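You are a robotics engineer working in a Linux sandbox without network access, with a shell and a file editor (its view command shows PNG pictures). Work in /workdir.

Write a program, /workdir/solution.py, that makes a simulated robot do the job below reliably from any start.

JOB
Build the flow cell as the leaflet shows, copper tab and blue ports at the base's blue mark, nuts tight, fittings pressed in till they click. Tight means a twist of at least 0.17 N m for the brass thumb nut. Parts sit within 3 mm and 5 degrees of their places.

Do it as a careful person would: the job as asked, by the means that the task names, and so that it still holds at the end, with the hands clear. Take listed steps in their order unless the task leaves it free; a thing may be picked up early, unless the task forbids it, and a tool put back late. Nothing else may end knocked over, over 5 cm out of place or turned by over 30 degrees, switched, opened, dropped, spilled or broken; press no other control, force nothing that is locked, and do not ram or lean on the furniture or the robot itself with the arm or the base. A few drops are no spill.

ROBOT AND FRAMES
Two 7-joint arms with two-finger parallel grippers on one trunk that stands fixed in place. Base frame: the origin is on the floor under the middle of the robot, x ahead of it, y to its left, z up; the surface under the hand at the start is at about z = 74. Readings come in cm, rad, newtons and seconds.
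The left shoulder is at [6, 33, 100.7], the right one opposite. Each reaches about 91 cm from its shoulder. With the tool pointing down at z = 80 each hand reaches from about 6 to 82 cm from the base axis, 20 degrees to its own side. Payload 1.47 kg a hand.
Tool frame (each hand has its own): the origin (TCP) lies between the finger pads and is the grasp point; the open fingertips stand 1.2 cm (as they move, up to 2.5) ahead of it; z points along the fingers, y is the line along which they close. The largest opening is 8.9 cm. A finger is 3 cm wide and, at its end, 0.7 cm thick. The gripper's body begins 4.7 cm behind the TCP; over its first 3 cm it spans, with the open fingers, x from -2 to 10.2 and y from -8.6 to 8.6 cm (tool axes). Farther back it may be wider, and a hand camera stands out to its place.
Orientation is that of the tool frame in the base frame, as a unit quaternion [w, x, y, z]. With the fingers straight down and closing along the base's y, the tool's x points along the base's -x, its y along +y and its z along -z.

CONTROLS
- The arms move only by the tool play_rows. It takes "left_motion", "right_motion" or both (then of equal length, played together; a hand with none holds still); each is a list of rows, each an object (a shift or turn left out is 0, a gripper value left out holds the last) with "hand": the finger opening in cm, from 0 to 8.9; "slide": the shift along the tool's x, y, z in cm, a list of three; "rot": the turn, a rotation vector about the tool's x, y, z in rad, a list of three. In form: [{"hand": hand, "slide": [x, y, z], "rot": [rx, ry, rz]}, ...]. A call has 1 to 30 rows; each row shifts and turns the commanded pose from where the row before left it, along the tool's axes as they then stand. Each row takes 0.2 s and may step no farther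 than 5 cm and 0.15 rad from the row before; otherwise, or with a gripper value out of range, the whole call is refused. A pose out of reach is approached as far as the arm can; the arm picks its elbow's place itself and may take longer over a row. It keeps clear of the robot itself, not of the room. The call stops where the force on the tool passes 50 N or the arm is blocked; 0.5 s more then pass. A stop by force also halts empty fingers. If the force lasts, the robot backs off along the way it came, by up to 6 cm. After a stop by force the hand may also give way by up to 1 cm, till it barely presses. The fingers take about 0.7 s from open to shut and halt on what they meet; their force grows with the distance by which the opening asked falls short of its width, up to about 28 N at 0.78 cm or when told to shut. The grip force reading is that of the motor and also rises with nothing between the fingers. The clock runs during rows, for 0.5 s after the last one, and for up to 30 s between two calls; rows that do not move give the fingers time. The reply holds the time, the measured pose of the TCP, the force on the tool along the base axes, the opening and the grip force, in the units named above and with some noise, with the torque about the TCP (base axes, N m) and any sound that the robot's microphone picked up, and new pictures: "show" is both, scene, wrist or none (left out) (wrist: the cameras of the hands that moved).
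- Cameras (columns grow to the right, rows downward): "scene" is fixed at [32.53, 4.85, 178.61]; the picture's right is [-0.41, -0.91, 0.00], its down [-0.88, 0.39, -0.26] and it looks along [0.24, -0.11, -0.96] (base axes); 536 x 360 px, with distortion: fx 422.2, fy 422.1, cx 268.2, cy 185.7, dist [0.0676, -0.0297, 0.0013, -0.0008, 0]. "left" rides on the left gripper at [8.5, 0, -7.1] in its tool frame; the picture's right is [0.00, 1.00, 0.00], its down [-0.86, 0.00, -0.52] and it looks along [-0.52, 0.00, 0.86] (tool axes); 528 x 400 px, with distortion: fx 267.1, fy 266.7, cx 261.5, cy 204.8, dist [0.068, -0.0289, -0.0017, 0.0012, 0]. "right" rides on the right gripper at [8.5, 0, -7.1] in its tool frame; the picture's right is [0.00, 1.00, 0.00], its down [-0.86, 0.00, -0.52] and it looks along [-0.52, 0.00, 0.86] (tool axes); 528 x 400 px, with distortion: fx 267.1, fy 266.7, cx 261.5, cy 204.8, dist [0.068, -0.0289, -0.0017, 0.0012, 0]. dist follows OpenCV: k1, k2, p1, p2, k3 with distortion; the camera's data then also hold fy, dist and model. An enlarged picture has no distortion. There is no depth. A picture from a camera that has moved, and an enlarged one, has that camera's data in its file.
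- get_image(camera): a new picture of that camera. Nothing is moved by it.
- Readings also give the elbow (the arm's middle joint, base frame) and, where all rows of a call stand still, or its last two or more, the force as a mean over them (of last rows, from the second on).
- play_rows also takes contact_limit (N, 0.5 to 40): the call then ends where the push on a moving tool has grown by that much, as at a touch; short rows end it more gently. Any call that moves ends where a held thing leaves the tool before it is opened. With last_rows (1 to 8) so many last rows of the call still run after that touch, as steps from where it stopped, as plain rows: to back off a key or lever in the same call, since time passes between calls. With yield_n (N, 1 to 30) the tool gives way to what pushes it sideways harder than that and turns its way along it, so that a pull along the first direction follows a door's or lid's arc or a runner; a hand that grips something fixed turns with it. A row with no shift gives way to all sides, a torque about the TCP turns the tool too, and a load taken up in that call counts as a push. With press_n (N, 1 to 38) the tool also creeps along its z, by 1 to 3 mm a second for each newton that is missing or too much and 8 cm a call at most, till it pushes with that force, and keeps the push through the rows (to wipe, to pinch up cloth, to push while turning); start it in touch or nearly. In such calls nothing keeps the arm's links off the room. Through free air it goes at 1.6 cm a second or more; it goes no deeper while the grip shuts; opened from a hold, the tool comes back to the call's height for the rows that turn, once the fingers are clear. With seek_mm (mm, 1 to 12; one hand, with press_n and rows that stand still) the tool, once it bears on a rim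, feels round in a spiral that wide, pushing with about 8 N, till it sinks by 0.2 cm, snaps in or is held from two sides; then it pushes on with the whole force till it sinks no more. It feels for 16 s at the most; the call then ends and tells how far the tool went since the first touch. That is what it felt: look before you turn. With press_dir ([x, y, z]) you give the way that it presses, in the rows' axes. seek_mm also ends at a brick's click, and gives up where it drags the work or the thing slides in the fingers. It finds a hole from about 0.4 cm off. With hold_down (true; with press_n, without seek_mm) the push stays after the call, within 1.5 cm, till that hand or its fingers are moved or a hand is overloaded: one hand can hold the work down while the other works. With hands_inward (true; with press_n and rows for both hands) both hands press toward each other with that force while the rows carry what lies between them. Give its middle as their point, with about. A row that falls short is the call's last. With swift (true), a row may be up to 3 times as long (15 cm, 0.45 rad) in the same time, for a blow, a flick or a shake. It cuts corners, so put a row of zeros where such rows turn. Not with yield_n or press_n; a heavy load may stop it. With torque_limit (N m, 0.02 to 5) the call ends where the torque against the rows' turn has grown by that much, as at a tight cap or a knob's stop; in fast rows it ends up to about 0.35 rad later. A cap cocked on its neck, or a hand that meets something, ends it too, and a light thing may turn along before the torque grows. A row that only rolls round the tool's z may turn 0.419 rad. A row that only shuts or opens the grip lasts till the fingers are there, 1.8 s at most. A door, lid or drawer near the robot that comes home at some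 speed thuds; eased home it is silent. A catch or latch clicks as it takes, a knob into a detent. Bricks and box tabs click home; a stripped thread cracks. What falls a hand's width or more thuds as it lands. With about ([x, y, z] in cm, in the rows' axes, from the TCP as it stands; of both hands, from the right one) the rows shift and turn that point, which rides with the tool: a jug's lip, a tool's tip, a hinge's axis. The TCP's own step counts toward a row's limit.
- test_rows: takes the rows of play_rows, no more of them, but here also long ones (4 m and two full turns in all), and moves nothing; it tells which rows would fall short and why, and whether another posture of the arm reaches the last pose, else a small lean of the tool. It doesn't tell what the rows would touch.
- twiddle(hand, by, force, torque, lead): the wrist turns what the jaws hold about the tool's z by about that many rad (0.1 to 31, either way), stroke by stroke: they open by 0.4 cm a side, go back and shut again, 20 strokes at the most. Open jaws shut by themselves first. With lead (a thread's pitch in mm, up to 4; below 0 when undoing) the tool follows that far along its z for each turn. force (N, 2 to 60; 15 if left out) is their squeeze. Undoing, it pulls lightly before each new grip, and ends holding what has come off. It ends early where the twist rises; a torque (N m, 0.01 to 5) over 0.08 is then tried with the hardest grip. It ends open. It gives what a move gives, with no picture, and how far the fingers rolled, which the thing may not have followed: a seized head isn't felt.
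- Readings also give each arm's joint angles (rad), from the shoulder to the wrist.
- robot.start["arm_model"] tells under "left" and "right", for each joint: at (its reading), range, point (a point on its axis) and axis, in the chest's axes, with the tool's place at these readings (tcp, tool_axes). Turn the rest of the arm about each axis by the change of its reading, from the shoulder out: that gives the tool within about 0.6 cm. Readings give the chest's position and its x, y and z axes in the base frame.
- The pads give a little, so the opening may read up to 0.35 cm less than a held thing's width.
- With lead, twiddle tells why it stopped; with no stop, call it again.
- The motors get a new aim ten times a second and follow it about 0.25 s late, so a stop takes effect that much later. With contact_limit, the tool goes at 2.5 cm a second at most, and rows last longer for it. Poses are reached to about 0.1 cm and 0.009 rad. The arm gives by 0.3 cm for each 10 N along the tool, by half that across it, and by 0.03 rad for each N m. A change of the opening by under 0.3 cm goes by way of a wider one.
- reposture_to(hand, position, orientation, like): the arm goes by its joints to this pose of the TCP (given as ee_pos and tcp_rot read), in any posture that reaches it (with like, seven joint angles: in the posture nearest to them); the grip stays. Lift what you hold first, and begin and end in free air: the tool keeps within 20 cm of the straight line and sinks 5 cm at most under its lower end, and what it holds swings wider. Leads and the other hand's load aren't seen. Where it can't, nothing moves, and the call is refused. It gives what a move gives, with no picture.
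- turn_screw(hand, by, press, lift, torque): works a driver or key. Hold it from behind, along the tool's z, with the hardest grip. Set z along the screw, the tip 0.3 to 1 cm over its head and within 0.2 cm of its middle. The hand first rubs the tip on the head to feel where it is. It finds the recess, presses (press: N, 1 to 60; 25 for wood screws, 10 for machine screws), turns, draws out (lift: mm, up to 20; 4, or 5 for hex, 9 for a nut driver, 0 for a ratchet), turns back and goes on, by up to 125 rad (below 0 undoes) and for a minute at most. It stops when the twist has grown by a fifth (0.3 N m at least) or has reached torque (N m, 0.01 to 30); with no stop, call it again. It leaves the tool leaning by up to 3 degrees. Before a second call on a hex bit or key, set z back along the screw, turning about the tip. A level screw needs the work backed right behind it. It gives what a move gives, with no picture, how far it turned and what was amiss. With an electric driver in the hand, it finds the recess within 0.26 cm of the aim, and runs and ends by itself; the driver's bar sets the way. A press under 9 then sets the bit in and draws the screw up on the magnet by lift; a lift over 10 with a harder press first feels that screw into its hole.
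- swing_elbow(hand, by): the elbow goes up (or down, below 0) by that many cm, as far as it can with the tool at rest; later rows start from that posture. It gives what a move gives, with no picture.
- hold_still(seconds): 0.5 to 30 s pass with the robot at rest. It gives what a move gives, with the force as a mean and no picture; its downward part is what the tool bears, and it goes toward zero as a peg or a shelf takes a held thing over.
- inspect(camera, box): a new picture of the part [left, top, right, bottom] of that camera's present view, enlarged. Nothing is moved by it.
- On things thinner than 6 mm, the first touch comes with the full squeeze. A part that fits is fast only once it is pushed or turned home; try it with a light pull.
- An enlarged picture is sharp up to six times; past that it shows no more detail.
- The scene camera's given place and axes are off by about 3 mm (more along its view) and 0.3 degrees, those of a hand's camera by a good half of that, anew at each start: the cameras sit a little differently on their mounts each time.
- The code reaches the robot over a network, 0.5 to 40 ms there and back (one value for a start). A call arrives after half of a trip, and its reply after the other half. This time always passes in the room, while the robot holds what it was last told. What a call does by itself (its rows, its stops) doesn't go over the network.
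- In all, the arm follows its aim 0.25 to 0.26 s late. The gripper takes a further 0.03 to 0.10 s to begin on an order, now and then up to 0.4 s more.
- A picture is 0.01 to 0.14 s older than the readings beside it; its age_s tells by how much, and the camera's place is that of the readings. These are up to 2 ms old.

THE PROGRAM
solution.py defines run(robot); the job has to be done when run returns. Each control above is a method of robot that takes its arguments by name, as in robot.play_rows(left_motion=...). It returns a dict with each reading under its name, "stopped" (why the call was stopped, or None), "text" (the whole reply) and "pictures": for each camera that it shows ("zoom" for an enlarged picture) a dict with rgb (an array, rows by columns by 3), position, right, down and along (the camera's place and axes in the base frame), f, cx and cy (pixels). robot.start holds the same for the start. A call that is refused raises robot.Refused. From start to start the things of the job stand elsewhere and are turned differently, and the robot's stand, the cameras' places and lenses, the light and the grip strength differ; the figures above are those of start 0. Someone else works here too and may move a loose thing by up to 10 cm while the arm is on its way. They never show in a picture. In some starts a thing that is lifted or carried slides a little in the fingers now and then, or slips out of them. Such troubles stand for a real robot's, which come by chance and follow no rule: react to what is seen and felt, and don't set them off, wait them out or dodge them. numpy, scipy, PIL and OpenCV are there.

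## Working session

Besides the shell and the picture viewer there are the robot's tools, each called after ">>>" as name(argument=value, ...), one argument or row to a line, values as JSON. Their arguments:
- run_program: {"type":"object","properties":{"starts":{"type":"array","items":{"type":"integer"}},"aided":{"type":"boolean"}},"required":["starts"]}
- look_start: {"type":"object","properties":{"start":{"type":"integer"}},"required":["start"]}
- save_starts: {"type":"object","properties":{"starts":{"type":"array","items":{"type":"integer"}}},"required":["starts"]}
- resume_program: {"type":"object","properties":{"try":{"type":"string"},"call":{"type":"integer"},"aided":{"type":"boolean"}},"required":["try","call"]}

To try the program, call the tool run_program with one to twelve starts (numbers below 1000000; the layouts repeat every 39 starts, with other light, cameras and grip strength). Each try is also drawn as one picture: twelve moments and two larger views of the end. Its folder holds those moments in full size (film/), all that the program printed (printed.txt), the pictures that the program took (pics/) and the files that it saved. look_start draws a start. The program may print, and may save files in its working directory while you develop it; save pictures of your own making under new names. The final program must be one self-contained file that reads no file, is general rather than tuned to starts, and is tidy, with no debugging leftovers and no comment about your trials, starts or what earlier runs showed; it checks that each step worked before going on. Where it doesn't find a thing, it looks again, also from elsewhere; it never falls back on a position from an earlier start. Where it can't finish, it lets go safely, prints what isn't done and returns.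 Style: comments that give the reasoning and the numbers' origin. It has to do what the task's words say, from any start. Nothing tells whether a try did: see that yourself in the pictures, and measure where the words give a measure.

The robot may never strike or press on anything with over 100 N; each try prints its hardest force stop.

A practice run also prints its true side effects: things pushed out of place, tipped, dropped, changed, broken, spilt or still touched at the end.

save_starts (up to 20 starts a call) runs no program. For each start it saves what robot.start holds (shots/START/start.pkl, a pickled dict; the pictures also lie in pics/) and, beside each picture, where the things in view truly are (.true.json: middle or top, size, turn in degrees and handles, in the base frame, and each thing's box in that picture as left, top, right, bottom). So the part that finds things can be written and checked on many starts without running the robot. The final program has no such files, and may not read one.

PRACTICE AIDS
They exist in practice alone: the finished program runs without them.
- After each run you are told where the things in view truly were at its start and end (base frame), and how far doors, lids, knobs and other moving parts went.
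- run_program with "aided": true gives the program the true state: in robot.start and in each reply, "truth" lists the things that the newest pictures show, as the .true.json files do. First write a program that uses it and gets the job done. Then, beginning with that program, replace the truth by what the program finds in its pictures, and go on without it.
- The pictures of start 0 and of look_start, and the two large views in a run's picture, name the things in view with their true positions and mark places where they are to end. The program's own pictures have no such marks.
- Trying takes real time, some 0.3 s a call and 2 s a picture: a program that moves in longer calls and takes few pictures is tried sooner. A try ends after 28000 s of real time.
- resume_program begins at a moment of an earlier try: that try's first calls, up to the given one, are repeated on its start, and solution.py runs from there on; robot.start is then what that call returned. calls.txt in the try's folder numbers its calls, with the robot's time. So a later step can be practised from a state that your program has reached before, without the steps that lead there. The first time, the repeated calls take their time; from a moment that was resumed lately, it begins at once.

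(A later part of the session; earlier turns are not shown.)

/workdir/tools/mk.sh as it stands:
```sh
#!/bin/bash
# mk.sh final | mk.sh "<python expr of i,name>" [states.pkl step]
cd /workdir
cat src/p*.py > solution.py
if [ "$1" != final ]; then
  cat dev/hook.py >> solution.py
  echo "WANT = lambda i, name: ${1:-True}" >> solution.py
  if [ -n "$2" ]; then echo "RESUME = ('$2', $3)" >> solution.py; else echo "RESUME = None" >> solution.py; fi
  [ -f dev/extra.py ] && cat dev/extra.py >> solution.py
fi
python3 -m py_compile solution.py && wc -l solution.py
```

```bash
cd /workdir; cat src/p6_job.py
```

```text
# ---------------------------------------------------------------------------------------------
# The job
# ---------------------------------------------------------------------------------------------

# Camera places 44 cm over the bench and the tool's pitch there; each picture covers 52 x 40 cm.
STATIONS = [(44, -33, 15), (60, -31, 15), (72, -32, 24), (68, 5, 22), (58, 6, 15), (44, 5, 15)]
HOVER = 84.2      # a part's foot, when it is measured over the cell: clear of rods and fittings
UPRIGHT_REACH = 69.5  # from the shoulder, with the fingers straight down and some bend in the elbow
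TORQUE = 0.22     # N m; 0.17 is asked for, and the wrist reads torques to about 0.03


class Job:
    def __init__(self, robot):
        self.right = Arm(robot, 'right', pose(36, -28, 102) @ tool(0))
        self.left = Arm(robot, 'left', pose(25, 42, 105) @ tool(-30 * DEG))
        self.room = {WALL: Thing(WALL, pose(y=-46))}  # to be safe until the wall has been seen
        self.slots, self.loose, self.base, self.grey = [], [], None, None
        self.built = []  # the parts in the cell, with their poses in the base's frame
        self.parts = [kind for kind, _ in LAYERS] + [NUT] * 4 + [FITTINGS[c] for c, _, _ in PORTS]
        self.surveys, self.in_doubt = 0, True

    # ----- what stands where -----

    def cell(self):
        if self.base is None:
            return []
        return [Thing(BASE, self.base)] + [Thing(t.kind, self.base @ t.T) for t in self.built]

    def things(self, but=None):
        return [t for t in [*self.room.values(), *self.slots, *self.cell(), *self.loose] if t is not but]

    def use(self, arm):
        """Takes the other arm out of this one's way."""
        other = self.left if arm is self.right else self.right
        if np.linalg.norm(difference(other.T, other.rest)[:3]) > 2:
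            other.travel(other.rest, blocks_of(self.things()))

    def go(self, arm, poses):
        """Goes to the first of some poses that the arm has room for."""
        self.use(arm)
        blocks = blocks_of(self.things())
        for T in poses:
            angles = arm.posture([T], blocks) if hand_gap(T, arm.opening, blocks) > 1.5 else None
            if angles is not None:
                arm.travel(T, blocks, angles)
                return True
        return False

    def overview(self):
        """Pictures of the whole bench; each time they are taken from somewhat different places."""
        arm, views = self.right, []
        shift, yaw = [(0, 0), (3, 20 * DEG), (-3, -15 * DEG)][self.surveys % 3]
        self.surveys += 1
        arm.rise()
        arm.grip(8.9)
        for x, y, pitch in STATIONS:
            if self.go(arm, [pose(x + shift, y + aside, 118) @ tool(yaw, pitch * DEG) @ pose(-8.5, 0, 7.1)
                             for aside in (0, 4, 8, 12)]):
                views.append(arm.picture([99, 0, 429, 250]))  # the part that the fingers leave free
        if not views:
            raise Trouble('no place was found to look from')
        return views

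    def find_room(self, finder):
        for kind, seek in ((WALL, finder.wall), (LEAFLET, finder.leaflet)):
            self.room.update({kind: thing for thing in finder.keep(seek(), [kind])})

    def study_base(self, views):
        """Looks at the base from all sides, to place it exactly and to find its blue mark.  As
        long as it is bare, it also shows how the camera sits on its mount."""
        arm, close = self.right, []
        corners = place(self.base, patch(0, 0, 4.2, (6.5, 4.7, 4.2)))
        for side in heading(self.base) + np.arange(4) * np.pi / 2:
            if self.go(arm, [pose(*self.base[:2, 3], TABLE + 3, side + turn * DEG)
                             @ pose(25 * np.sin(slant * DEG), 0, 25 * np.cos(slant * DEG))
                             @ tool(0, pitch * DEG) @ pose(-8.5, 0, 7.1)
                             for turn in (0, 25, -25, 45, -45) for slant, pitch in ((38, 0), (28, 14), (22, 24))]):
                close.append(arm.look(corners))
        finder = Finder(close + views, self.grey, self.cell()[1:])
        self.base = finder.again(Thing(BASE, self.base), level_spread(0.3, 0.02)).T
        if not self.built:
            self.base, arm.mount, _ = fit_mount(finder.views, BASE.shape, self.base, arm.mount)
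        turned = self.base @ pose(yaw=np.pi)
        marks = [finder.blue_mark(T) for T in (self.base, turned)]
        if max(mark or 0 for mark in marks) < 0.15:
            raise Trouble("the base's blue mark was not seen")
        self.base = self.base if (marks[0] or 0) > (marks[1] or 0) else turned

    def find_cell(self, views):
        finder = Finder(views, self.grey, self.room.values())
        if self.base is not None:
            near = Finder(views, self.grey, self.cell()[1:]).again(self.cell()[0], level_spread(0.3, 0.03))
            if near.score > 0.45 and apart(near.T, self.base) < 0.3:
                return
        if any(thing.kind is END_PLATE for thing in self.built):
            found = finder.end_plates(TABLE + LAYERS[-1][1])
        else:
            found = finder.level_things(BASE, TABLE, 4)
        if not found:
            raise Trouble('the base was not found')
        self.base = at_height(max(found, key=lambda thing: thing.score).T, TABLE)
        try:
            self.study_base(views)
        except Trouble:
            self.base = None
            raise

    def survey(self):
        """Finds the room, the cell and all parts that are still to be built in."""
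        if not self.surveys:
            self.find_room(Finder([self.right.picture([0, 0, *PICTURE])], None))
        views = self.overview()
        if self.grey is None:  # most of what the pictures show is bench
            self.grey = np.median(np.concatenate([v.rgb[::4, ::4].reshape(-1, 3) for v in views]), axis=0)
            self.find_room(Finder(views, self.grey))
        self.find_cell(views)
        finder = Finder(views, self.grey, [*self.room.values(), *self.cell()])
        wanted, self.loose = self.parts[len(self.built):], []

        def seek(kinds, search):
            missing = [kind for kind in wanted if kind in kinds]
            for thing in finder.keep(search(), missing) if missing else []:
                wanted.remove(thing.kind)
                self.loose.append(thing)

        seek([END_PLATE], lambda: finder.end_plates(TABLE))
        self.room.update({HOLDER: t for t in finder.keep(finder.level_things(HOLDER, TABLE, 4), [HOLDER])})
        seek(PLATES, lambda: finder.plates(TABLE + RAIL_TOP))
        if not self.slots and self.loose:
            self.slots = [Thing(SLOT, at_height(t.T, TABLE)) for t in self.loose if t.kind in PLATES]
            far_left = max(self.slots, key=lambda slot: slot.T[0, 3] + slot.T[1, 3])
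            self.room[APPARATUS] = Thing(APPARATUS, pose(*far_left.T[:3, 3]))
        finder.known += self.slots
        seek(PLATES, lambda: finder.plates(TABLE))
        seek([FELT], lambda: finder.felts(TABLE))
        for kind in (NUT, *FITTINGS.values()):
            seek([kind], lambda: finder.round_things(kind))
        self.in_doubt = False

    def look_at(self, arm, *things):
        """A finder on a close picture of some things, in which all the others may hide them."""
        points = np.concatenate([place(t.T, t.kind.shape.edges[:, 0]) for t in things])
        view = arm.look(np.r_[points + [0.8, 0.8, 0], points - [0.8, 0.8, 0]])
        return Finder([view], self.grey)

    def measure(self, finder, thing, spread, arm=None):
        """A thing's pose and score in a close picture, with the others as what may hide it."""
        finder.known = [t for t in self.things() if t.kind is not thing.kind or apart(t.T, thing.T) > 0.01
                        or abs(t.T[2, 3] - thing.T[2, 3]) > 0.01]
        if arm and arm.load:
            finder.known.append(Thing(arm.load.kind, arm.T @ arm.load.T))
        return finder.again(thing, np.asarray(spread, float))

    def measure_cell(self, finder):
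        base = self.measure(finder, self.cell()[0], level_spread(0.15, 0.015), self.right)
        if base.score < 0.35:
            raise Trouble('the base is not where it was')
        self.base = base.T

    def measure_load(self, finder, arm):
        """The part may have slid in the fingers; the pads leave it three ways to move."""
        held = Thing(arm.load.kind, arm.T @ arm.load.T)
        near, far = (self.measure(finder, held, [shift, 0.06, shift, 0.005, turn, 0.005])
                     for shift, turn in ((0.12, 0.02), (0.6, 0.2)))
        best = far if far.score > near.score + 0.06 else near
        if best.score < 0.35:
            raise Trouble(f'the {held.kind.name} does not sit in the fingers as it should')
        arm.load.T = inverse(arm.T) @ best.T

    # ----- taking and setting down -----

    def choose(self, kind, targets):
        """A part, an arm, a grasp, and where to set it down first if it can't go straight in."""
        arms, shoulder = [self.right, self.left], pose(*self.right.chain.points[0])
        things = sorted((t for t in self.loose if t.kind is kind), key=lambda t: apart(t.T, shoulder))
        if not things:
            raise Trouble(f'no {kind.name} was found')
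        planners = [Planner(self.things(but=thing)) for thing in things]
        for thing, planner in zip(things, planners):
            way = not is_lying(thing) and planner.transfer(thing, targets, arms[:1], DIRECT)
            if way:
                return thing, *way, None
        for thing, planner in zip(things, planners):
            way = planner.detour(thing, targets, self.slots, arms)
            if way:
                return thing, *way
        raise Trouble(f'there is no room to grasp the {kind.name}')

    def come_over(self, arm, T, opening, but=None):
        """Goes to the height of travel over a tool pose, in a posture that is good down there."""
        self.use(arm)
        angles = Planner(self.things(but)).rate(arm, T, opening)[1]
        if angles is None:
            raise Trouble(f'the {arm.name} hand has no room at {T[:3, 3].round()}')
        way = difference(arm.T, at_height(T, arm.T[2, 3]))
        if np.linalg.norm(way[:3]) > 1 or np.linalg.norm(way[3:]) > 0.1 or np.abs(angles - arm.angles).max() > 0.4:
            arm.travel(at_height(T, max(TRAVEL, T[2, 3])), blocks_of(self.things()), angles)

    def come_down(self, arm, T):
        arm.slide(raised(T, 3.5))
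        if arm.slide(T, pace=0.35, guard=5) and arm.T[2, 3] > T[2, 3] + 0.2:
            raise Trouble(f'the {arm.name} hand met something on its way down')

    def pick(self, arm, thing, grasp):
        kind = thing.kind
        self.come_down(arm, grasp)
        arm.grip(kind.width - 0.8)  # gives the full squeeze, and leaves a sign if the part is lost
        if abs(arm.opening - kind.width) > 0.35:
            raise Trouble(f'the fingers closed to {arm.opening} cm on the {kind.name}')
        hold = inverse(arm.T) @ thing.T
        if not kind.period and not is_lying(thing):  # turn its frame so that y is the closing line
            hold = hold @ pose(yaw=heading(arm.T) - heading(thing.T))
        hold[1, 3] = 0  # the fingers have centred it
        arm.load = Thing(kind, hold)
        self.loose.remove(thing)
        arm.slide(raised(arm.T, 1.2), pace=0.3)
        arm.rise()

    def take(self, kind, targets):
        """Ends with a part in the right hand, held so that it can be put at one of the targets."""
        for _ in range(8):
            thing, arm, grasp, stopover = self.choose(kind, targets)
            self.come_over(arm, grasp, opening_for(kind), but=thing)
            arm.grip(opening_for(kind))
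            spread = [0.05, 0.3, 0.3, 0.1, 0.05, 0] if is_lying(thing) else level_spread(0.35, 0.05)
            seen = self.measure(self.look_at(arm, thing), thing, spread)
            if seen.score < 0.4:
                raise Trouble(f'the {kind.name} is not where it was')
            moved, thing.T = seen.T @ inverse(thing.T), seen.T
            grasp, planned = moved @ grasp, grasp
            if apart(grasp, planned) < 0.7 and hand_gap(grasp, arm.opening, blocks_of(self.things(thing))) > 0.05:
                self.pick(arm, thing, grasp)
                if stopover is None:
                    return
                self.set_down(arm, stopover)
        raise Trouble(f'the {kind.name} could not be brought within reach')

    def carry_over(self, arm, targets):
        """Carries the load over the best of some targets, which it returns."""
        target = Planner(self.things()).put(arm, arm.load.kind, arm.load.T, targets)
        if target is None:
            raise Trouble(f'the {arm.load.kind.name} cannot be put down as it is held')
        self.come_over(arm, target @ inverse(arm.load.T), opening_for(arm.load.kind, letting_go=True))
        return target

    def let_go(self, arm):
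        kind, arm.load = arm.load.kind, None
        arm.grip(opening_for(kind, letting_go=True))
        arm.slide(raised(arm.T, 2.5), pace=0.5)
        arm.rise()

    def set_down(self, arm, targets):
        target = self.carry_over(arm, targets)
        self.measure_load(self.look_at(arm, Thing(arm.load.kind, arm.T @ arm.load.T)), arm)
        put = target @ inverse(arm.load.T)
        arm.slide(raised(put, 3))
        if not arm.slide(raised(put, 0.7), pace=0.4, guard=4):
            arm.slide(raised(put, -0.5), pace=0.07, guard=2.5)
        self.loose.append(Thing(arm.load.kind, target))
        self.let_go(arm)

    # ----- the leaflet's steps -----

    def draw_base_near(self):
        """Nuts are turned with the fingers straight down.  If a rod stands too far out for that,
        the base is drawn nearer by its pins, as little as will do."""
        arm = self.right

        def reach(T):
            return max(apart(T @ pose(x, y), pose(*arm.chain.points[0])) for x, y in RODS)

        if reach(self.base) < UPRIGHT_REACH + 0.5:
            return
        blocks = blocks_of([*self.room.values(), *self.slots, *self.loose])
        outline = box_points(BASE.shape.blocks[:1], 0.6)
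        moves = [(length, bearing * DEG, turn * DEG) for length in np.arange(0.5, 4.6, 0.5)
                 for turn in (0, 8, -8, 16, -16, 24, -24) for bearing in range(120, 285, 15)]
        for length, bearing, turn in moves:
            way = [pose(share * length * np.cos(bearing), share * length * np.sin(bearing)) @ self.base
                   @ pose(yaw=share * turn) for share in (0, 0.33, 0.67, 1)]
            if reach(way[-1]) < UPRIGHT_REACH:
                gaps = [distances(place(T, outline), blocks).min() for T in way]
                if min(gaps) >= min(1.0, gaps[0] - 0.05):
                    break
        else:
            raise Trouble('the base is out of reach and there is no room to draw it nearer')
        planner = Planner(self.things())
        grasp = min((self.base @ grasp_pose((0, 0, BASE.tips + 1), BASE.tips, yaw, 0, BASE.width)
                     for yaw in (np.pi / 2, -np.pi / 2)), key=lambda T: planner.rate(arm, T, 7.6)[0])
        self.come_over(arm, grasp, 7.6)
        arm.grip(7.6)
        hold = inverse(grasp) @ self.base
        self.measure_cell(self.look_at(arm, self.cell()[0]))
        self.come_down(arm, self.base @ inverse(hold))
        arm.grip(BASE.width - 0.8)
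        arm.slide(way[-1] @ inverse(hold), pace=0.2, give=25)
        self.base = pose(*(arm.T @ hold)[:2, 3], TABLE, heading(arm.T @ hold))
        arm.grip(7.6)
        arm.rise()
        self.measure_cell(self.look_at(arm, self.cell()[0]))
        if reach(self.base) > UPRIGHT_REACH + 0.5:
            raise Trouble('the base did not follow the hand')

    def aim(self, spot):
        """Holds the load over its spot in the cell, measures both in one picture, and returns the
        tool pose that seats it."""
        arm, kind = self.right, self.right.load.kind
        spot = inverse(self.base) @ self.carry_over(arm, kind.alike(self.base @ spot))
        arm.slide(at_height(self.base @ spot, HOVER) @ inverse(arm.load.T))
        finder = self.look_at(arm, self.cell()[0], Thing(kind, arm.T @ arm.load.T))
        self.measure_load(finder, arm)
        self.measure_cell(finder)
        put = self.base @ spot @ inverse(arm.load.T)
        if hand_gap(put, opening_for(kind, letting_go=True), blocks_of(self.things())) < 0.05:
            raise Trouble(f'the {kind.name} has slid too far in the fingers')
        return put

    def lower(self, put, entry):
        """Lowers the load until it bears, slowly from where it may first touch (entry: how far
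        over its seat that is).  Returns how far short of the seat it came to rest."""
        arm, start = self.right, raised(put, entry + 0.4)
        arm.slide(at_height(put, arm.T[2, 3]), pace=0.3)
        if not arm.slide(start, pace=0.5, guard=5):
            if apart(arm.T, start) > 0.03:
                arm.slide(start)
            arm.slide(raised(put, -0.35), pace=0.2, guard=7, give=4)
        return arm.T[2, 3] - put[2, 3]

    def press(self, force, **options):
        arm = self.right
        arm.play([{}] * 6, press_n=force, press_dir=(-arm.T[2, :3]).tolist(), **options)

    def build_in(self, kind, spot, seat):
        """Takes a part and brings it to its spot in the cell; seat does the last centimetres
        and tells whether that worked."""
        self.take(kind, kind.alike(self.base @ spot))
        for attempt in range(3):
            if seat(self.aim(spot), attempt):
                self.built.append(Thing(kind, spot))
                self.let_go(self.right)
                return
            self.right.slide(raised(self.right.T, 1), pace=0.3)
            self.right.rise(TRAVEL - 3)
        raise Trouble(f'the {kind.name} does not go into its place')

    def check_last(self):
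        """Looks whether the part that was built in last has stayed there."""
        part = self.cell()[-1]
        finder = self.look_at(self.right, self.cell()[0], part)
        self.measure_cell(finder)
        seen = self.measure(finder, part, [0.06, 0.06, 0.2, 0, 0, 0.01])
        if seen.score < 0.3:
            self.built.pop()
            raise Trouble(f'the {part.kind.name} is not in its place')

    def stack(self, kind, foot):
        entry = {FELT: 0.6, END_PLATE: ROD_TOP - foot}.get(kind, PIN_TOP - foot)

        def seat(put, attempt):
            short = self.lower(put, entry)
            if short > 0.2 and attempt:
                self.press(6, seek_mm=2)
                self.right.slide(at_height(self.right.T, put[2, 3] - 0.35), pace=0.2, guard=7, give=4)
            return abs(self.right.T[2, 3] - put[2, 3]) < 0.2

        self.build_in(kind, pose(z=foot), seat)
        self.check_last()

    def start_nut(self, x, y):
        """Sets a nut on its rod, where it sinks by 0.7 cm until the threads meet."""
        def seat(put, attempt):
            if self.lower(put, 0.7) > 0.3 and attempt:
                self.press(6, seek_mm=2)
            return self.right.T[2, 3] - put[2, 3] < 0.3

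        self.build_in(NUT, pose(x, y, ROD_TOP - 0.7), seat)
        self.check_last()

    def tighten(self, index):
        """Turns a nut until it takes the torque, and sees that it then lies on the end plate."""
        arm, tight = self.right, False
        for _ in range(7):
            nut, planner = self.cell()[index + 1], Planner(self.things())
            if not tight:
                grasp = min(grasps(nut, 0), key=lambda T: planner.rate(arm, T, 3.6)[0])
                self.come_over(arm, grasp, 3.6)
                hold = inverse(grasp) @ nut.T
            finder = self.look_at(arm, self.cell()[0], nut)
            self.measure_cell(finder)
            seen = self.measure(finder, self.cell()[index + 1], [0.02, 0.02, 0.4, 0, 0, 0])
            if seen.score < 0.3:
                raise Trouble('the nut is not on its rod')
            self.built[index].T[2, 3] = max(seen.T[2, 3] - TABLE, CELL_TOP)
            if tight and seen.T[2, 3] - TABLE < CELL_TOP + 0.2:
                return
            if tight:
                raise Trouble('the nut turns hard before it is down')
            arm.grip(3.6)
            self.come_down(arm, self.cell()[index + 1].T @ inverse(hold))
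            arm.call('twiddle', hand='right', by=31, lead=1.0, torque=TORQUE)  # M6: 1 mm a turn
            tight = 'torque asked' in arm.text
            arm.slide(raised(arm.T, 2.5), pace=0.5)
            arm.rise()
        raise Trouble('the nut does not get tight')

    def press_in(self, colour, x, y):
        arm = self.right

        def latched():
            return arm.sounds[-1:] in (['snap'], ['click'])

        def seat(put, attempt):
            arm.sounds = []
            self.lower(put, BODY[0])
            for force in (6, 10, 16):
                if not latched():
                    on_rim = arm.T[2, 3] - put[2, 3] > 0.6 and force > 6
                    self.press(force, **({'seek_mm': 2} if on_rim else {}))
            return latched()

        self.build_in(FITTINGS[colour], pose(x, y, CELL_TOP - BODY[0]), seat)
        self.check_last()

    # ----- the whole -----

    def get_clear(self):
        """Sets down what the hands hold, and lifts them."""
        for arm in (self.right, self.left):
            if arm.load:
                arm.rise()
                held = Thing(arm.load.kind, arm.T @ arm.load.T)
                places = itertools.islice(Planner(self.things()).free_places(held, self.slots), 6)
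                self.set_down(arm, [T for spot in places for T in held.kind.alike(spot)])
            if arm.T[2, 3] < TRAVEL - 3:
                arm.grip(arm.opening + 1.0)
            arm.rise()

    def attempt(self, action):
        """Does a step; after a mishap it gets clear, looks at everything anew and tries again."""
        for _ in range(5):
            try:
                if self.in_doubt:
                    self.get_clear()
                    self.survey()
                action()
                return True
            except Trouble as trouble:
                print(f'{trouble}; looking again')
                self.in_doubt = True
        return False

    def steps(self):
        bind, first_nut = functools.partial, len(LAYERS)
        yield 'bring the base within reach', self.draw_base_near
        for kind, foot in LAYERS:
            yield f'stack the {kind.name}', bind(self.stack, kind, foot)
        for i, (x, y) in enumerate(RODS):
            yield f'set on nut {i + 1}', bind(self.start_nut, x, y)
            yield f'tighten nut {i + 1}', bind(self.tighten, first_nut + i)
        for colour, x, y in PORTS:
            yield f'press in a {colour} fitting', bind(self.press_in, colour, x, y)


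def run(robot):
    job = Job(robot)
    steps = list(job.steps())
    while steps and job.attempt(steps[0][1]):
        steps.pop(0)
    try:
        job.get_clear()
        job.go(job.right, [job.right.rest])
    except Trouble as trouble:
        print(trouble)
    print('Not done: ' + '; '.join(name for name, _ in steps) if steps else 'The cell is built.')
```

```bash
cd /workdir; rm -f dev/extra.py; tools/mk.sh "i<4"
```

```text
1676 solution.py
```

>>> run_program(
  starts=[0,6,9],
  aided=true,
)

```text
start 0: the program ran to its end; ended at 348 s after 132 calls; force stops 0; side effects: none; picture: runs/017_start0/film.png
truly, at the start (base frame, cm): cell base middle [58.4, -12.0, 78.2], turned 15.0 degrees; copper cathode middle [46.8, 16.8, 75.6], turned -177.0 degrees; black gasket middle [48.5, 8.9, 75.6], turned -177.0 degrees; white flow frame middle [69.7, 2.1, 75.9], turned 3.0 degrees; black gasket middle [59.4, 1.5, 75.6], turned 3.0 degrees; orange membrane middle [58.9, 9.5, 75.6], turned 3.0 degrees; black gasket middle [69.3, 10.1, 75.6], turned 3.0 degrees; white flow frame middle [49.0, 0.9, 75.9], turned -177.0 degrees; black gasket middle [58.4, 17.5, 75.6], turned 3.0 degrees; titanium anode middle [70.0, 18.2, 75.6], turned 3.0 degrees; carbon felt pad middle [49.4, -41.2, 74.5], turned -83.0 degrees; cell end plate middle [37.9, -22.1, 74.7], turned 92.0 degrees; brass thumb nut middle [45.7, -13.1, 74.8], turned 9.0 degrees; brass thumb nut middle [53.5, -22.2, 74.8], turned 69.0 degrees; brass thumb nut middle [64.1, -25.1, 74.8], turned 36.0 degrees; brass thumb nut middle [55.8, -39.1, 74.8], turned 66.0 degrees
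truly, at the end (base frame, cm): cell base middle [58.1, -12.2, 78.2], turned 15.0 degrees; copper cathode middle [35.0, -40.0, 74.1], turned 180.0 degrees; black gasket middle [48.5, 8.9, 75.6], turned -177.0 degrees; white flow frame middle [69.7, 2.1, 75.9], turned 3.0 degrees; black gasket middle [59.4, 1.5, 75.6], turned 3.0 degrees; orange membrane middle [58.9, 9.5, 75.6], turned 3.0 degrees; black gasket middle [69.3, 10.1, 75.6], turned 3.0 degrees; white flow frame middle [49.0, 0.9, 75.9], turned -177.0 degrees; black gasket middle [58.4, 17.5, 75.6], turned 3.0 degrees; titanium anode middle [70.0, 18.2, 75.6], turned 3.0 degrees; carbon felt pad middle [49.4, -41.2, 74.5], turned -83.0 degrees; cell end plate middle [37.9, -22.1, 74.7], turned 92.0 degrees; brass thumb nut middle [45.7, -13.1, 74.8], turned 9.0 degrees; brass thumb nut middle [53.5, -22.2, 74.8], turned 69.0 degrees; brass thumb nut middle [64.1, -25.1, 74.8], turned 36.0 degrees; brass thumb nut middle [55.8, -39.1, 74.8], turned 66.0 degrees
the copper cathode does not go into its place; looking again
the copper cathode is not where it was; looking again
the copper cathode is not where it was; looking again
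the copper cathode is not where it was; looking again
the copper cathode is not where it was; looking again
Not done: stack the copper cathode; stack the gasket; stack the felt pad
sim 348 s, real 571 s, cpu 239 s

start 6: the program ran to its end; ended at 392 s after 152 calls; force stops 0; side effects: none; picture: runs/017_start6/film.png
truly, at the start (base frame, cm): cell base middle [68.0, -6.5, 78.2], turned -179.0 degrees; copper cathode middle [48.1, 18.9, 75.6], turned -174.0 degrees; black gasket middle [50.1, 11.1, 75.6], turned -174.0 degrees; white flow frame middle [71.7, 5.4, 75.9], turned 6.0 degrees; black gasket middle [61.4, 4.3, 75.6], turned 6.0 degrees; orange membrane middle [60.5, 12.2, 75.6], turned 6.0 degrees; black gasket middle [70.8, 13.3, 75.6], turned 6.0 degrees; white flow frame middle [51.0, 3.1, 75.9], turned -174.0 degrees; black gasket middle [59.6, 20.2, 75.6], turned 6.0 degrees; titanium anode middle [71.2, 21.4, 75.6], turned 6.0 degrees; carbon felt pad middle [57.0, -6.1, 74.5], turned -75.0 degrees; cell end plate middle [45.6, -28.6, 74.7], turned 26.0 degrees; brass thumb nut middle [55.5, -17.4, 74.8], turned 126.0 degrees; brass thumb nut middle [58.4, -24.5, 74.8], turned 71.0 degrees; brass thumb nut middle [57.5, -31.6, 74.8], turned 79.0 degrees; brass thumb nut middle [61.6, -38.0, 74.8], turned -57.0 degrees
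truly, at the end (base frame, cm): cell base middle [65.4, -9.9, 78.2], turned 174.0 degrees; copper cathode middle [66.6, -10.0, 76.1], turned -6.0 degrees; black gasket middle [65.5, -9.9, 76.4], turned 174.0 degrees; white flow frame middle [71.7, 5.4, 75.9], turned 6.0 degrees; black gasket middle [61.4, 4.3, 75.6], turned 6.0 degrees; orange membrane middle [60.5, 12.2, 75.6], turned 6.0 degrees; black gasket middle [70.8, 13.3, 75.6], turned 6.0 degrees; white flow frame middle [51.0, 3.1, 75.9], turned -174.0 degrees; black gasket middle [59.6, 20.2, 75.6], turned 6.0 degrees; titanium anode middle [71.2, 21.4, 75.6], turned 6.0 degrees; carbon felt pad middle [57.0, -6.1, 74.5], turned -75.0 degrees; cell end plate middle [45.6, -28.6, 74.7], turned 26.0 degrees; brass thumb nut middle [55.5, -17.4, 74.8], turned 126.0 degrees; brass thumb nut middle [58.4, -24.5, 74.8], turned 71.0 degrees; blue hose fitting middle [63.8, -19.1, 75.8], turned -11.0 degrees; blue hose fitting middle [75.7, -21.3, 75.8], turned 158.0 degrees
there is no room to grasp the felt pad; looking again
there is no room to grasp the felt pad; looking again
there is no room to grasp the felt pad; looking again
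there is no room to grasp the felt pad; looking again
there is no room to grasp the felt pad; looking again
Not done: stack the felt pad
sim 392 s, real 619 s, cpu 267 s

start 9: the program ran to its end; ended at 420 s after 184 calls; force stops 0; side effects: none; picture: runs/017_start9/film.png
truly, at the start (base frame, cm): cell base middle [55.9, -9.0, 78.2], turned 47.0 degrees; copper cathode middle [51.6, 22.6, 75.6], turned 178.0 degrees; black gasket middle [52.6, 14.6, 75.6], turned 178.0 degrees; white flow frame middle [73.1, 6.0, 75.9], turned -2.0 degrees; black gasket middle [62.7, 6.3, 75.6], turned -2.0 degrees; orange membrane middle [63.0, 14.3, 75.6], turned -2.0 degrees; black gasket middle [73.3, 14.0, 75.6], turned -2.0 degrees; white flow frame middle [52.3, 6.6, 75.9], turned 178.0 degrees; black gasket middle [63.2, 22.3, 75.6], turned -2.0 degrees; titanium anode middle [74.8, 22.0, 75.6], turned -2.0 degrees; carbon felt pad middle [72.3, -10.6, 74.5], turned 66.0 degrees; cell end plate middle [39.1, -12.3, 74.7], turned -125.0 degrees; brass thumb nut middle [52.8, -20.6, 74.8], turned 106.0 degrees; brass thumb nut middle [58.5, -21.3, 74.8], turned -63.0 degrees; brass thumb nut middle [63.8, -24.9, 74.8], turned 52.0 degrees; brass thumb nut middle [51.2, -31.4, 74.8], turned 142.0 degrees
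truly, at the end (base frame, cm): cell base middle [55.7, -9.2, 78.2], turned 47.0 degrees; copper cathode middle [54.9, -10.1, 76.1], turned -132.0 degrees; black gasket middle [40.0, -28.0, 74.1], turned 180.0 degrees; white flow frame middle [73.1, 6.0, 75.9], turned -2.0 degrees; black gasket middle [62.7, 6.3, 75.6], turned -2.0 degrees; orange membrane middle [63.0, 14.3, 75.6], turned -2.0 degrees; black gasket middle [73.3, 14.0, 75.6], turned -2.0 degrees; white flow frame middle [52.3, 6.6, 75.9], turned 178.0 degrees; black gasket middle [63.2, 22.3, 75.6], turned -2.0 degrees; titanium anode middle [74.8, 22.0, 75.6], turned -2.0 degrees; carbon felt pad middle [72.3, -10.6, 74.5], turned 66.0 degrees; cell end plate middle [39.1, -12.3, 74.7], turned -125.0 degrees; brass thumb nut middle [52.8, -20.6, 74.8], turned 106.0 degrees; brass thumb nut middle [58.5, -21.3, 74.8], turned -63.0 degrees; brass thumb nut middle [63.8, -24.9, 74.8], turned 52.0 degrees; brass thumb nut middle [51.2, -31.4, 74.8], turned 142.0 degrees
the gasket does not go into its place; looking again
the fingers closed to 4.22 cm on the gasket; looking again
the fingers closed to 4.2 cm on the gasket; looking again
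the fingers closed to 4.23 cm on the gasket; looking again
the fingers closed to 4.18 cm on the gasket; looking again
Not done: stack the gasket; stack the felt pad
sim 420 s, real 630 s, cpu 250 s
```

```bash
cd /workdir; cut -c1-220 runs/017_start0/log.txt | head -120
```

```text
[2 2s]     play r 1  [39.82, -23.59, 105.57] w 8.91 F [-0.5, -0.8, 0.0] q3 -0.4 q7 -2.7
[3 5s]     repo l 0  [24.96, 41.97, 105.01] w 8.86 F [-0.4, -0.2, -0.2] q3 -0.0 q7 -1.0
[4 9s]     repo r 0  [37.65, -32.99, 108.91] w 8.91 F [-0.2, 0.4, 0.3] q3 0.0 q7 0.0
[6 11s]     repo r 0  [53.55, -31.02, 108.94] w 8.91 F [-0.2, 0.1, 0.2] q3 0.0 q7 0.0
[8 12s]     repo r 0  [67.07, -32.09, 107.97] w 8.91 F [1.0, 0.0, -0.5] q3 0.0 q7 0.0
[10 15s]     repo r 0  [62.78, 4.96, 108.25] w 8.91 F [0.8, 0.5, -0.9] q3 -0.0 q7 0.7
[12 16s]     repo r 0  [51.56, 6.01, 108.91] w 8.91 F [0.0, -0.2, -0.8] q3 0.0 q7 0.8
[14 17s]     repo r 0  [37.62, 4.96, 108.95] w 8.91 F [0.3, 0.7, 0.1] q3 0.1 q7 1.0
[16 25s]     repo r 0  [65.05, -10.31, 89.58] w 8.91 F [-0.1, 0.5, 0.8] q3 -0.0 q7 0.1
[18 28s]     repo r 0  [56.63, -5.5, 89.56] w 8.91 F [1.0, -0.3, -0.7] q3 0.0 q7 -1.3
[20 31s]     repo r 0  [51.82, -14.02, 89.62] w 8.91 F [0.5, -0.3, -0.1] q3 1.0 q7 -2.8
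[22 37s]     repo r 0  [60.24, -18.86, 89.63] w 8.91 F [-0.3, -0.1, 0.7] q3 0.0 q7 1.6
[23 37s]   mark 0.36357734
[23 37s]   mark -0.008210773
[23 37s] BASE (58.39 -12.07 74.00 y15.2 t0.0) mount [-0.11  0.06 -0.22 -0.19 -0.94 -0.6 ]
[23 37s] SURVEY cpu 61 
      wall (58.00 -54.60 74.20 y0.0 t0.0) 1.00 
      leaflet (79.73 -11.35 74.26 y-1.3 t1.2) 0.64 
      fitting holder (71.14 -29.23 74.00 y90.3 t0.0) 0.92 
      apparatus (68.59 18.11 74.00 y0.0 t0.0) 1.00 
      end plate (37.92 -22.18 74.00 y92.5 t0.0) 0.81 
      membrane (58.87 9.51 75.50 y3.3 t0.0) 0.83 
      flow frame (48.90 0.92 75.50 y3.5 t0.0) 0.82 
      copper cathode (47.91 16.91 75.50 y3.3 t0.0) 0.78 
      gasket (48.43 8.93 75.50 y3.6 t0.0) 0.74 
      flow frame (69.55 2.14 75.50 y3.5 t0.0) 0.74 
      gasket (58.36 17.53 75.50 y3.3 t0.0) 0.72 
      titanium anode (68.59 18.11 75.50 y3.4 t0.0) 0.71 
      gasket (59.28 1.51 75.50 y3.3 t0.0) 0.71 
      gasket (69.28 10.15 75.50 y3.3 t0.0) 0.67 
      felt pad (49.32 -41.28 74.00 y97.7 t0.0) 0.83 
      thumb nut (64.12 -25.19 74.00 y0.0 t0.0) 0.86 
      thumb nut (55.79 -39.12 74.00 y0.0 t0.0) 0.83 
      thumb nut (53.49 -22.27 74.00 y0.0 t0.0) 0.81 
      thumb nut (45.62 -13.10 74.00 y0.0 t0.0) 0.56 
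      red fitting (86.53 -37.15 74.00 y0.0 t0.0) 0.83 
      red fitting (65.50 -41.79 74.00 y0.0 t0.0) 0.79 
      blue fitting (71.15 -31.48 74.70 y0.0 t0.0) 0.73 
      blue fitting (72.04 -9.03 74.00 y0.0 t0.0) 0.70
[23 37s] STEP 0 bring the base within reach
[23 37s] STEP 1 stack the copper cathode
[23 37s] CHOOSE copper cathode (47.91 16.91 75.50 y3.3 t0.0) right (47.91 16.91 77.45 y3.3 t0.0) direct cpu 0.1
[24 68s]     repo r 0  [47.88, 16.95, 90.01] w 8.91 F [-1.0, -0.3, -0.8] q3 0.0 q7 0.8
[25 70s]     play r 1  [47.92, 16.93, 89.98] w 6.27 F [-0.7, -0.5, 0.6] q3 0.0 q7 0.8
[26 70s]   measure copper cathode (47.97 16.89 75.50 y3.4 t0.0) d [ 0.06 -0.02  0.    0.    0.    0.01] score 0.75
[27 71s]     play r 6  [48.02, 16.84, 81.0] w 6.27 F [0.4, 0.3, 0.1] q3 0.0 q7 0.8
[28 74s]     play r 11 {'contact_limit': 5} [48.04, 16.84, 77.46] w 6.27 F [-0.4, 0.0, 0.3] q3 0.0 q7 0.8
[29 76s]     play r 1  [48.03, 16.83, 77.46] w 4.99 F [0.4, 0.4, 0.6] q3 0.0 q7 0.8
[30 77s]     play r 5  [48.04, 16.84, 78.74] w 4.99 F [-0.6, 0.9, -1.3] q3 0.0 q7 0.8
[31 79s]     play r 8  [48.03, 16.75, 89.92] w 4.99 F [-0.1, 0.1, -1.8] q3 0.0 q7 0.8
[32 82s]     repo r 0  [58.52, -12.01, 90.07] w 4.99 F [0.8, -0.4, -0.9] q3 -0.0 q7 0.1
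[33 83s]     play r 3  [58.39, -12.04, 86.1] w 4.99 F [-0.7, 0.3, -0.6] q3 -0.0 q7 0.1
[34 83s]   measure copper cathode (58.29 -12.06 84.13 y15.4 t0.3) d [-0.05  0.02 -0.01 -0.    0.4   0.06] score 0.83
[34 83s]   measure copper cathode (58.28 -12.07 84.11 y15.4 t0.5) d [-0.06  0.01 -0.03 -0.    0.56  0.06] score 0.83
[34 83s]   measure base (58.33 -12.09 74.00 y15.4 t0.0) d [-0.07 -0.    0.    0.    0.    0.21] score 0.69
[35 84s]     play r 1  [58.41, -12.03, 86.15] w 4.99 F [-0.5, -0.4, -1.1] q3 -0.0 q7 0.1
[36 86s]     play r 7 {'contact_limit': 5} [58.41, -12.06, 82.98] w 4.99 F [0.2, 0.6, -0.7] q3 -0.0 q7 0.1
[37 92s]     play r 27 {'contact_limit': 7} [58.45, -12.03, 78.22] w 4.99 F [-0.6, 0.1, -0.5] q3 -0.0 q7 0.1 stopped in row 27 (right hand): the force on the tool changed by as much as was asked; the commanded pose now l
[37 92s]   LOWER short 0.25 off [ 0.05 -0.03]
[38 93s]     play r 4  [58.39, -12.06, 79.19] w 4.99 F [-0.6, 0.3, -1.4] q3 -0.0 q7 0.1
[39 95s]     play r 5  [58.46, -12.04, 87.04] w 4.99 F [0.4, 0.4, -1.1] q3 -0.0 q7 0.1
[40 96s]     play r 1  [58.4, -12.04, 86.1] w 4.99 F [0.1, -0.1, -2.6] q3 -0.0 q7 0.1
[41 96s]   measure copper cathode (58.31 -12.05 84.12 y15.4 t0.4) d [ 0.   -0.01 -0.   -0.01  0.05 -0.01] score 0.84
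[41 96s]   measure copper cathode (58.31 -12.05 84.12 y15.4 t0.4) d [ 0.   -0.01 -0.01 -0.01  0.07 -0.01] score 0.84
[41 96s]   measure base (58.41 -12.03 74.00 y15.3 t0.0) d [ 0.1   0.04  0.    0.    0.   -0.13] score 0.72
[42 97s]     play r 1  [58.45, -12.04, 86.07] w 4.99 F [-0.8, -0.3, -0.7] q3 -0.0 q7 0.1
[43 99s]     play r 7 {'contact_limit': 5} [58.56, -11.99, 83.04] w 4.99 F [0.2, 0.5, -1.0] q3 -0.0 q7 0.1
[44 99s]     play r 1  [58.49, -11.96, 82.99] w 4.99 F [0.0, -0.6, -1.4] q3 -0.0 q7 0.1
[45 101s]     play r 27 {'contact_limit': 7} [58.47, -11.96, 82.18] w 4.99 F [-1.3, -0.3, 0.2] q3 -0.0 q7 0.1 stopped in row 7 (right hand): the force on the tool changed by as much as was asked; the commanded pose now l
[45 101s]   LOWER short 4.20 off [ 0.04 -0.03]
[46 121s]     play r 6 {'press_n': 6, 'seek_mm': 2} [58.22, -12.09, 78.22] w 4.99 F [-0.4, 3.0, 4.9] q3 -0.0 q7 0.1 the right tool went since the first touch: [-0.26, -0.06, 0.02]
[47 122s]     play r 3 {'contact_limit': 7} [58.21, -12.09, 78.22] w 4.99 F [-0.5, -0.7, 0.3] q3 0.0 q7 0.1 stopped in row 3 (right hand): the force on the tool changed by as much as was asked; the commanded pose now lie
[48 124s]     play r 4  [58.22, -12.11, 79.21] w 4.99 F [0.0, 0.3, -1.9] q3 0.0 q7 0.1
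[49 125s]     play r 5  [58.22, -12.15, 86.98] w 4.99 F [0.6, -0.3, -1.1] q3 0.0 q7 0.1
[50 126s]     play r 1  [58.57, -11.93, 86.3] w 4.99 F [-0.4, -0.9, -0.7] q3 -0.0 q7 0.1
[51 126s]   measure copper cathode (58.50 -11.94 84.29 y15.4 t0.2) d [ 0.01  0.02 -0.03 -0.   -0.02 -0.01] score 0.88
[51 126s]   measure copper cathode (58.49 -11.94 84.28 y15.4 t0.1) d [ 0.01  0.02 -0.04 -0.    0.02 -0.01] score 0.88
[51 126s]   measure base (58.22 -12.09 74.00 y15.4 t0.0) d [-0.21 -0.01  0.    0.    0.    0.14] score 0.71
[52 127s]     play r 2  [58.28, -12.12, 86.22] w 4.99 F [0.0, -0.3, -1.3] q3 -0.0 q7 0.1
[53 129s]     play r 7 {'contact_limit': 5} [58.29, -12.08, 82.99] w 4.99 F [0.4, 0.7, -0.7] q3 0.0 q7 0.1
[54 135s]     play r 27 {'contact_limit': 7} [58.24, -12.06, 78.22] w 4.99 F [-0.6, -0.5, -1.4] q3 0.0 q7 0.1 stopped in row 26 (right hand): the force on the tool changed by as much as was asked; the commanded pose now 
[54 135s]   LOWER short 0.21 off [-0.04 -0.04]
[55 148s]     play r 6 {'press_n': 6, 'seek_mm': 2} [58.03, -12.2, 78.22] w 4.99 F [1.0, -0.6, 1.3] q3 0.0 q7 0.1 the right tool went since the first touch: [-0.22, -0.15, 0.02] stopped in row 6 (right hand): it sank and
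[56 149s]     play r 3 {'contact_limit': 7} [58.03, -12.21, 78.22] w 4.99 F [0.9, 0.2, 0.0] q3 0.0 q7 0.1 stopped in row 3 (right hand): the force on the tool changed by as much as was asked; the commanded pose now lies 
[57 150s]     play r 4  [58.02, -12.22, 79.22] w 4.99 F [-0.1, -0.1, -0.7] q3 0.0 q7 0.1
[58 152s]     play r 5  [58.02, -12.26, 86.98] w 4.99 F [0.6, 0.0, -1.1] q3 0.0 q7 0.1
[59 153s]     play r 2  [58.13, -12.25, 90.04] w 4.99 F [0.1, -0.4, -1.0] q3 0.0 q7 0.1
[60 155s]     repo r 0  [36.03, -39.97, 90.02] w 4.99 F [-0.3, -0.8, -0.6] q3 -0.0 q7 -0.2
[61 155s]   measure copper cathode (35.96 -40.00 88.04 y-0.2 t0.2) d [ 0.01 -0.04  0.03 -0.    0.13 -0.02] score 0.92
[61 155s]   measure copper cathode (35.96 -39.99 88.04 y-0.2 t0.2) d [ 0.01 -0.04  0.03 -0.    0.12 -0.02] score 0.92
[62 157s]     play r 7  [36.08, -39.91, 78.94] w 4.99 F [0.1, 1.0, -1.3] q3 -0.0 q7 -0.2
[63 159s]     play r 6 {'contact_limit': 4} [36.11, -39.97, 76.72] w 4.99 F [-0.3, 0.1, -0.2] q3 -0.0 q7 -0.2
[64 161s]     play r 18 {'contact_limit': 2.5} [36.15, -39.98, 76.33] w 4.99 F [-0.5, 1.1, 0.2] q3 -0.0 q7 -0.2 stopped in row 8 (right hand): the force on the tool changed by as much as was asked; the commanded pose now
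[65 163s]     play r 1  [36.1, -40.09, 76.24] w 6.01 F [-0.1, -0.4, 0.6] q3 -0.0 q7 -0.2
[66 164s]     play r 5  [36.12, -40.0, 78.78] w 6.01 F [0.3, 0.0, 0.1] q3 -0.0 q7 -0.2
[67 166s]     play r 8  [36.08, -40.04, 90.0] w 6.01 F [-0.7, 0.0, 0.9] q3 -0.0 q7 -0.2
[68 167s]     play r 1  [36.09, -40.05, 90.02] w 8.87 F [0.3, -0.2, 0.7] q3 -0.0 q7 -0.2
[69 169s]     repo r 0  [41.04, -35.19, 108.89] w 8.87 F [0.0, 0.1, -0.9] q3 -0.0 q7 -0.5
[71 171s]     repo r 0  [56.92, -33.3, 108.95] w 8.87 F [-0.2, 0.1, 0.2] q3 0.0 q7 -0.4
[73 172s]     repo r 0  [70.4, -33.74, 108.01] w 8.87 F [0.3, 0.3, 0.3] q3 0.0 q7 -0.5
[75 174s]     repo r 0  [66.08, 3.15, 108.24] w 8.87 F [0.8, -0.2, 0.0] q3 0.0 q7 0.2
[77 176s]     repo r 0  [55.05, 3.86, 108.96] w 8.87 F [0.4, -0.3, -0.4] q3 0.1 q7 0.4
[79 178s]     repo r 0  [41.02, 2.79, 108.87] w 8.87 F [0.2, 0.4, -0.4] q3 -0.0 q7 0.5
[80 178s] SURVEY cpu 44 
      wall (58.00 -54.60 74.20 y0.0 t0.0) 1.00 
      leaflet (79.73 -11.35 74.26 y-1.3 t1.2) 0.64 
      fitting holder (80.90 20.65 74.00 y-0.2 t0.0) 0.46 
      apparatus (68.59 18.11 74.00 y0.0 t0.0) 1.00 
      end plate (37.90 -22.11 74.00 y92.4 t0.0) 0.78 
      flow frame (69.73 2.15 75.50 y3.4 t0.0) 0.96 
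      flow frame (48.93 0.94 75.50 y3.5 t0.0) 0.93 
      membrane (58.85 9.54 75.50 y3.4 t0.0) 0.92 
      titanium anode (68.78 18.13 75.50 y3.4 t0.0) 0.89 
      gasket (69.24 10.15 75.50 y3.4 t0.0) 0.81 
      gasket (58.35 17.55 75.50 y3.2 t0.0) 0.80 
      gasket (48.44 8.96 75.50 y3.5 t0.0) 0.80 
      gasket (59.32 1.54 75.50 y3.3 t0.0) 0.75 
      copper cathode (36.38 -39.72 75.50 y-0.3 t0.0) 0.65 
      felt pad (49.32 -41.13 74.00 y97.6 t0.0) 0.77 
      thumb nut (55.78 -39.04 74.00 y0.0 t0.0) 0.83 
```

```bash
cd /workdir; cut -c1-200 runs/017_start0/log.txt | sed -n 121,175p | grep -v "repo r"; cat dev/e3.py dev/e4.py | cut -c1-200
```

```text
      thumb nut (64.19 -25.13 74.00 y0.0 t0.0) 0.77 
      thumb nut (53.49 -22.22 74.00 y0.0 t0.0) 0.53 
      thumb nut (45.64 -13.04 74.00 y0.0 t0.0) 0.51 
      red fitting (86.66 -37.08 74.00 y0.0 t0.0) 0.78 
      red fitting (65.55 -41.70 74.00 y0.0 t0.0) 0.77 
      blue fitting (72.10 -9.01 74.00 y0.0 t0.0) 0.71 
      blue fitting (71.21 -31.42 74.70 y0.0 t0.0) 0.70
[80 178s] STEP 1 stack the copper cathode
[80 178s] CHOOSE copper cathode (36.38 -39.72 75.50 y-0.3 t0.0) right (36.38 -39.72 77.45 y-0.3 t0.0) direct cpu 0.2
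[82 211s]     play r 1  [36.33, -39.75, 90.01] w 6.29 F [-0.1, -0.2, 0.1] q3 -0.0 q7 -0.2
[83 211s]   measure copper cathode (36.94 -40.18 75.50 y-1.1 t0.0) d [ 0.57 -0.46  0.    0.    0.   -0.82] score 0.37
[84 212s]     play r 1  [36.33, -39.76, 90.02] w 8.89 F [-0.4, -0.5, -0.1] q3 -0.0 q7 -0.2
[96 222s] SURVEY cpu 42 
      wall (58.00 -54.60 74.20 y0.0 t0.0) 1.00 
      leaflet (79.73 -11.35 74.26 y-1.3 t1.2) 0.64 
      fitting holder (71.23 -29.23 74.00 y90.3 t0.0) 0.90 
      apparatus (68.59 18.11 74.00 y0.0 t0.0) 1.00 
      end plate (37.87 -22.19 74.00 y92.4 t0.0) 0.81 
      membrane (58.84 9.49 75.50 y3.4 t0.0) 0.95 
      flow frame (48.93 0.88 75.50 y3.4 t0.0) 0.93 
      flow frame (69.70 2.13 75.50 y3.6 t0.0) 0.92 
      titanium anode (68.77 18.11 75.50 y3.4 t0.0) 0.83 
      gasket (48.45 8.89 75.50 y3.5 t0.0) 0.80 
      gasket (69.21 10.13 75.50 y3.4 t0.0) 0.80 
      gasket (58.36 17.51 75.50 y3.4 t0.0) 0.79 
      gasket (59.31 1.49 75.50 y3.4 t0.0) 0.76 
      copper cathode (36.14 -39.83 75.50 y-0.2 t0.0) 0.58 
      felt pad (49.38 -41.26 74.00 y97.7 t0.0) 0.77 
      thumb nut (64.20 -25.17 74.00 y0.0 t0.0) 0.86 
      thumb nut (55.82 -39.14 74.00 y0.0 t0.0) 0.81 
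      thumb nut (53.46 -22.26 74.00 y0.0 t0.0) 0.81 
      thumb nut (45.62 -13.14 74.00 y0.0 t0.0) 0.58 
      red fitting (86.62 -37.12 74.00 y0.0 t0.0) 0.80 
      red fitting (65.58 -41.80 74.00 y0.0 t0.0) 0.80 
      blue fitting (72.07 -9.00 74.00 y0.0 t0.0) 0.74 
      blue fitting (71.25 -31.48 74.70 y0.0 t0.0) 0.71
[96 222s] STEP 1 stack the copper cathode
[96 222s] CHOOSE copper cathode (36.14 -39.83 75.50 y-0.2 t0.0) right (36.14 -39.83 77.45 y-0.2 t0.0) direct cpu 0.2
[98 257s]     play r 1  [36.15, -39.77, 90.06] w 6.29 F [-0.6, 0.2, -0.5] q3 -0.0 q7 -0.2
[99 257s]   measure copper cathode (36.84 -40.17 75.50 y-1.3 t0.0) d [ 0.69 -0.34  0.    0.    0.   -1.05] score 0.38
[100 258s]     play r 1  [36.15, -39.77, 90.06] w 8.9 F [0.4, 0.0, 0.0] q3 -0.0 q7 -0.2
def run(robot):
    b=Bot(robot); t0=time.time()
    h='right'; D=np.radians
    b.go('left',[35,35,105])
    P=np.array([58,-12,92.]); R=down(D(-60))
    b.jump(h,P,R)
    def st(tag):
        p,R1=b.pose(h); print(tag,p-P,m2rv(R.T@R1)*1000,np.round(np.degrees(b.last[h+'_joint angles']),1),b.last['t'])
    for i in range(6):
        b.play(h,[{}]); st('zero')
    for i in range(3):
        b.take(robot.hold_still(seconds=1)); st('hold')
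    def rel(d):
        b.play(h,[{'slide':[float(v) for v in R.T@np.array(d)]}])
    for i in range(4):
        rel([0,0,3]); st('up'); rel([0,0,-3]); st('dn')
    for i in range(12):
        rel([0.03,0,0]); st('+x')
    for i in range(8):
        rel([0,0.03,0]); st('+y')
    for k in range(3):
        P=P+[1.3,2.1,-1]
        for i in range(6):
            p0,R0=b.pose(h); b.play(h,b.rows(p0,R0,P,R)); st('loop')
    for k in range(3):
        P=P+[-1.3,-2.1,1]
        for i in range(4):
            b.take(robot.reposture_to(hand=h,position=list(map(float,P)),orientation=matq(R),like=b.last[h+'_joint angles'])); st('repo')
    # the fingers seen by the other hand
    b.jump(h,[45,-8,100],down(D(-90)))
    Rl=rv2m([D(-59),0,0])@down(D(-90))
    cam=np.array([45,14,100.]); b.jump('left',cam-Rl@np.array([8.5,0,-7.1]),Rl)
    for w in (8.9,7,5,2.5,1.2,0):
        b.grip(h,w,3); b.zoom_at('left',b.pose(h)[0]+[0,0,2],9,f'fing{w}'); b.pic(h,f'own{w}')
    b.pic('left','side')
    b.jump(h,[45,-8,100],down(D(0))); b.grip(h,5,3); b.pic('left','side2')
    print('real',time.time()-t0)
def run(robot):
    b=Bot(robot); t0=time.time(); D=np.radians
    B=np.array([58.36,-12.06]); by=D(15)
    park={'left':[30,35,105],'right':[35,-33,105]}
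    def move(h,xy,z,yaw,th,w,zs,yaw2,name,below=0.35,to=B,H=88):
        zt=z-below+tipz(w)
        b.jump(h,[*xy,H],down(yaw)); b.go(h,[*xy,zt+2],hand=w+1.4)
        b.go(h,[*xy,zt],step=0.5,yield_n=5,contact_limit=8); b.grip(h,w-0.8)
        b.go(h,[*xy,zt+1.5],step=0.75); b.go(h,[*xy,H])
        b.jump(h,[*to,H],down(yaw2)); off=tipz(w)-below
        b.go(h,[*to,(82.8 if name=='end' else 81.2)+off],yield_n=5)
        zz=zs+off+max(0,below)+0.05
        r=b.go(h,[*to,zz],step=0.5,contact_limit=10,yield_n=2)
        b.grip(h,w+1.0); b.go(h,[*to,H]); b.zoom_at(h,[*to,zs],7,name+'_done'); print('real',name,time.time()-t0)
    b.jump('left',park['left'],down(D(90)))
    move('right',[48.04,16.85],75.5,D(183),0.3,5,75.95,D(195),'cu')
    move('right',[48.5,8.9],75.5,D(183),0.3,5,76.25,D(195),'g1')
    move('right',[49.4,-41.2],74.0,D(-83),1,3,76.25,D(195),'felt',below=-0.35)
    move('right',[49.0,0.9],75.5,D(183),0.8,5,76.55,D(195),'f1',below=0)
    move('right',[59.4,1.5],75.5,D(183),0.3,5,77.35,D(195),'g2')
    move('right',[58.9,9.5],75.5,D(183),0.3,5,77.65,D(195),'mem')
    b.jump('right',park['right'],down(D(-90)))
    move('left',[58.4,17.5],75.5,D(3),0.3,5,77.95,D(15),'g3')
    move('left',[69.7,2.1],75.5,D(3),0.8,5,78.25,D(15),'f2',below=0,H=86)
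    move('left',[69.3,10.1],75.5,D(3),0.3,5,79.05,D(15),'g4')
    move('left',[68.8,18.14],75.5,D(3),0.3,5,79.35,D(15),'an')
    b.jump('left',park['left'],down(D(90)))
    move('right',[37.87,-22.175],74.0,D(92.4+180),1.4,5.4,79.65,D(195),'end',below=-0.3)
    b.pic('scene'); truth(b,'')
```

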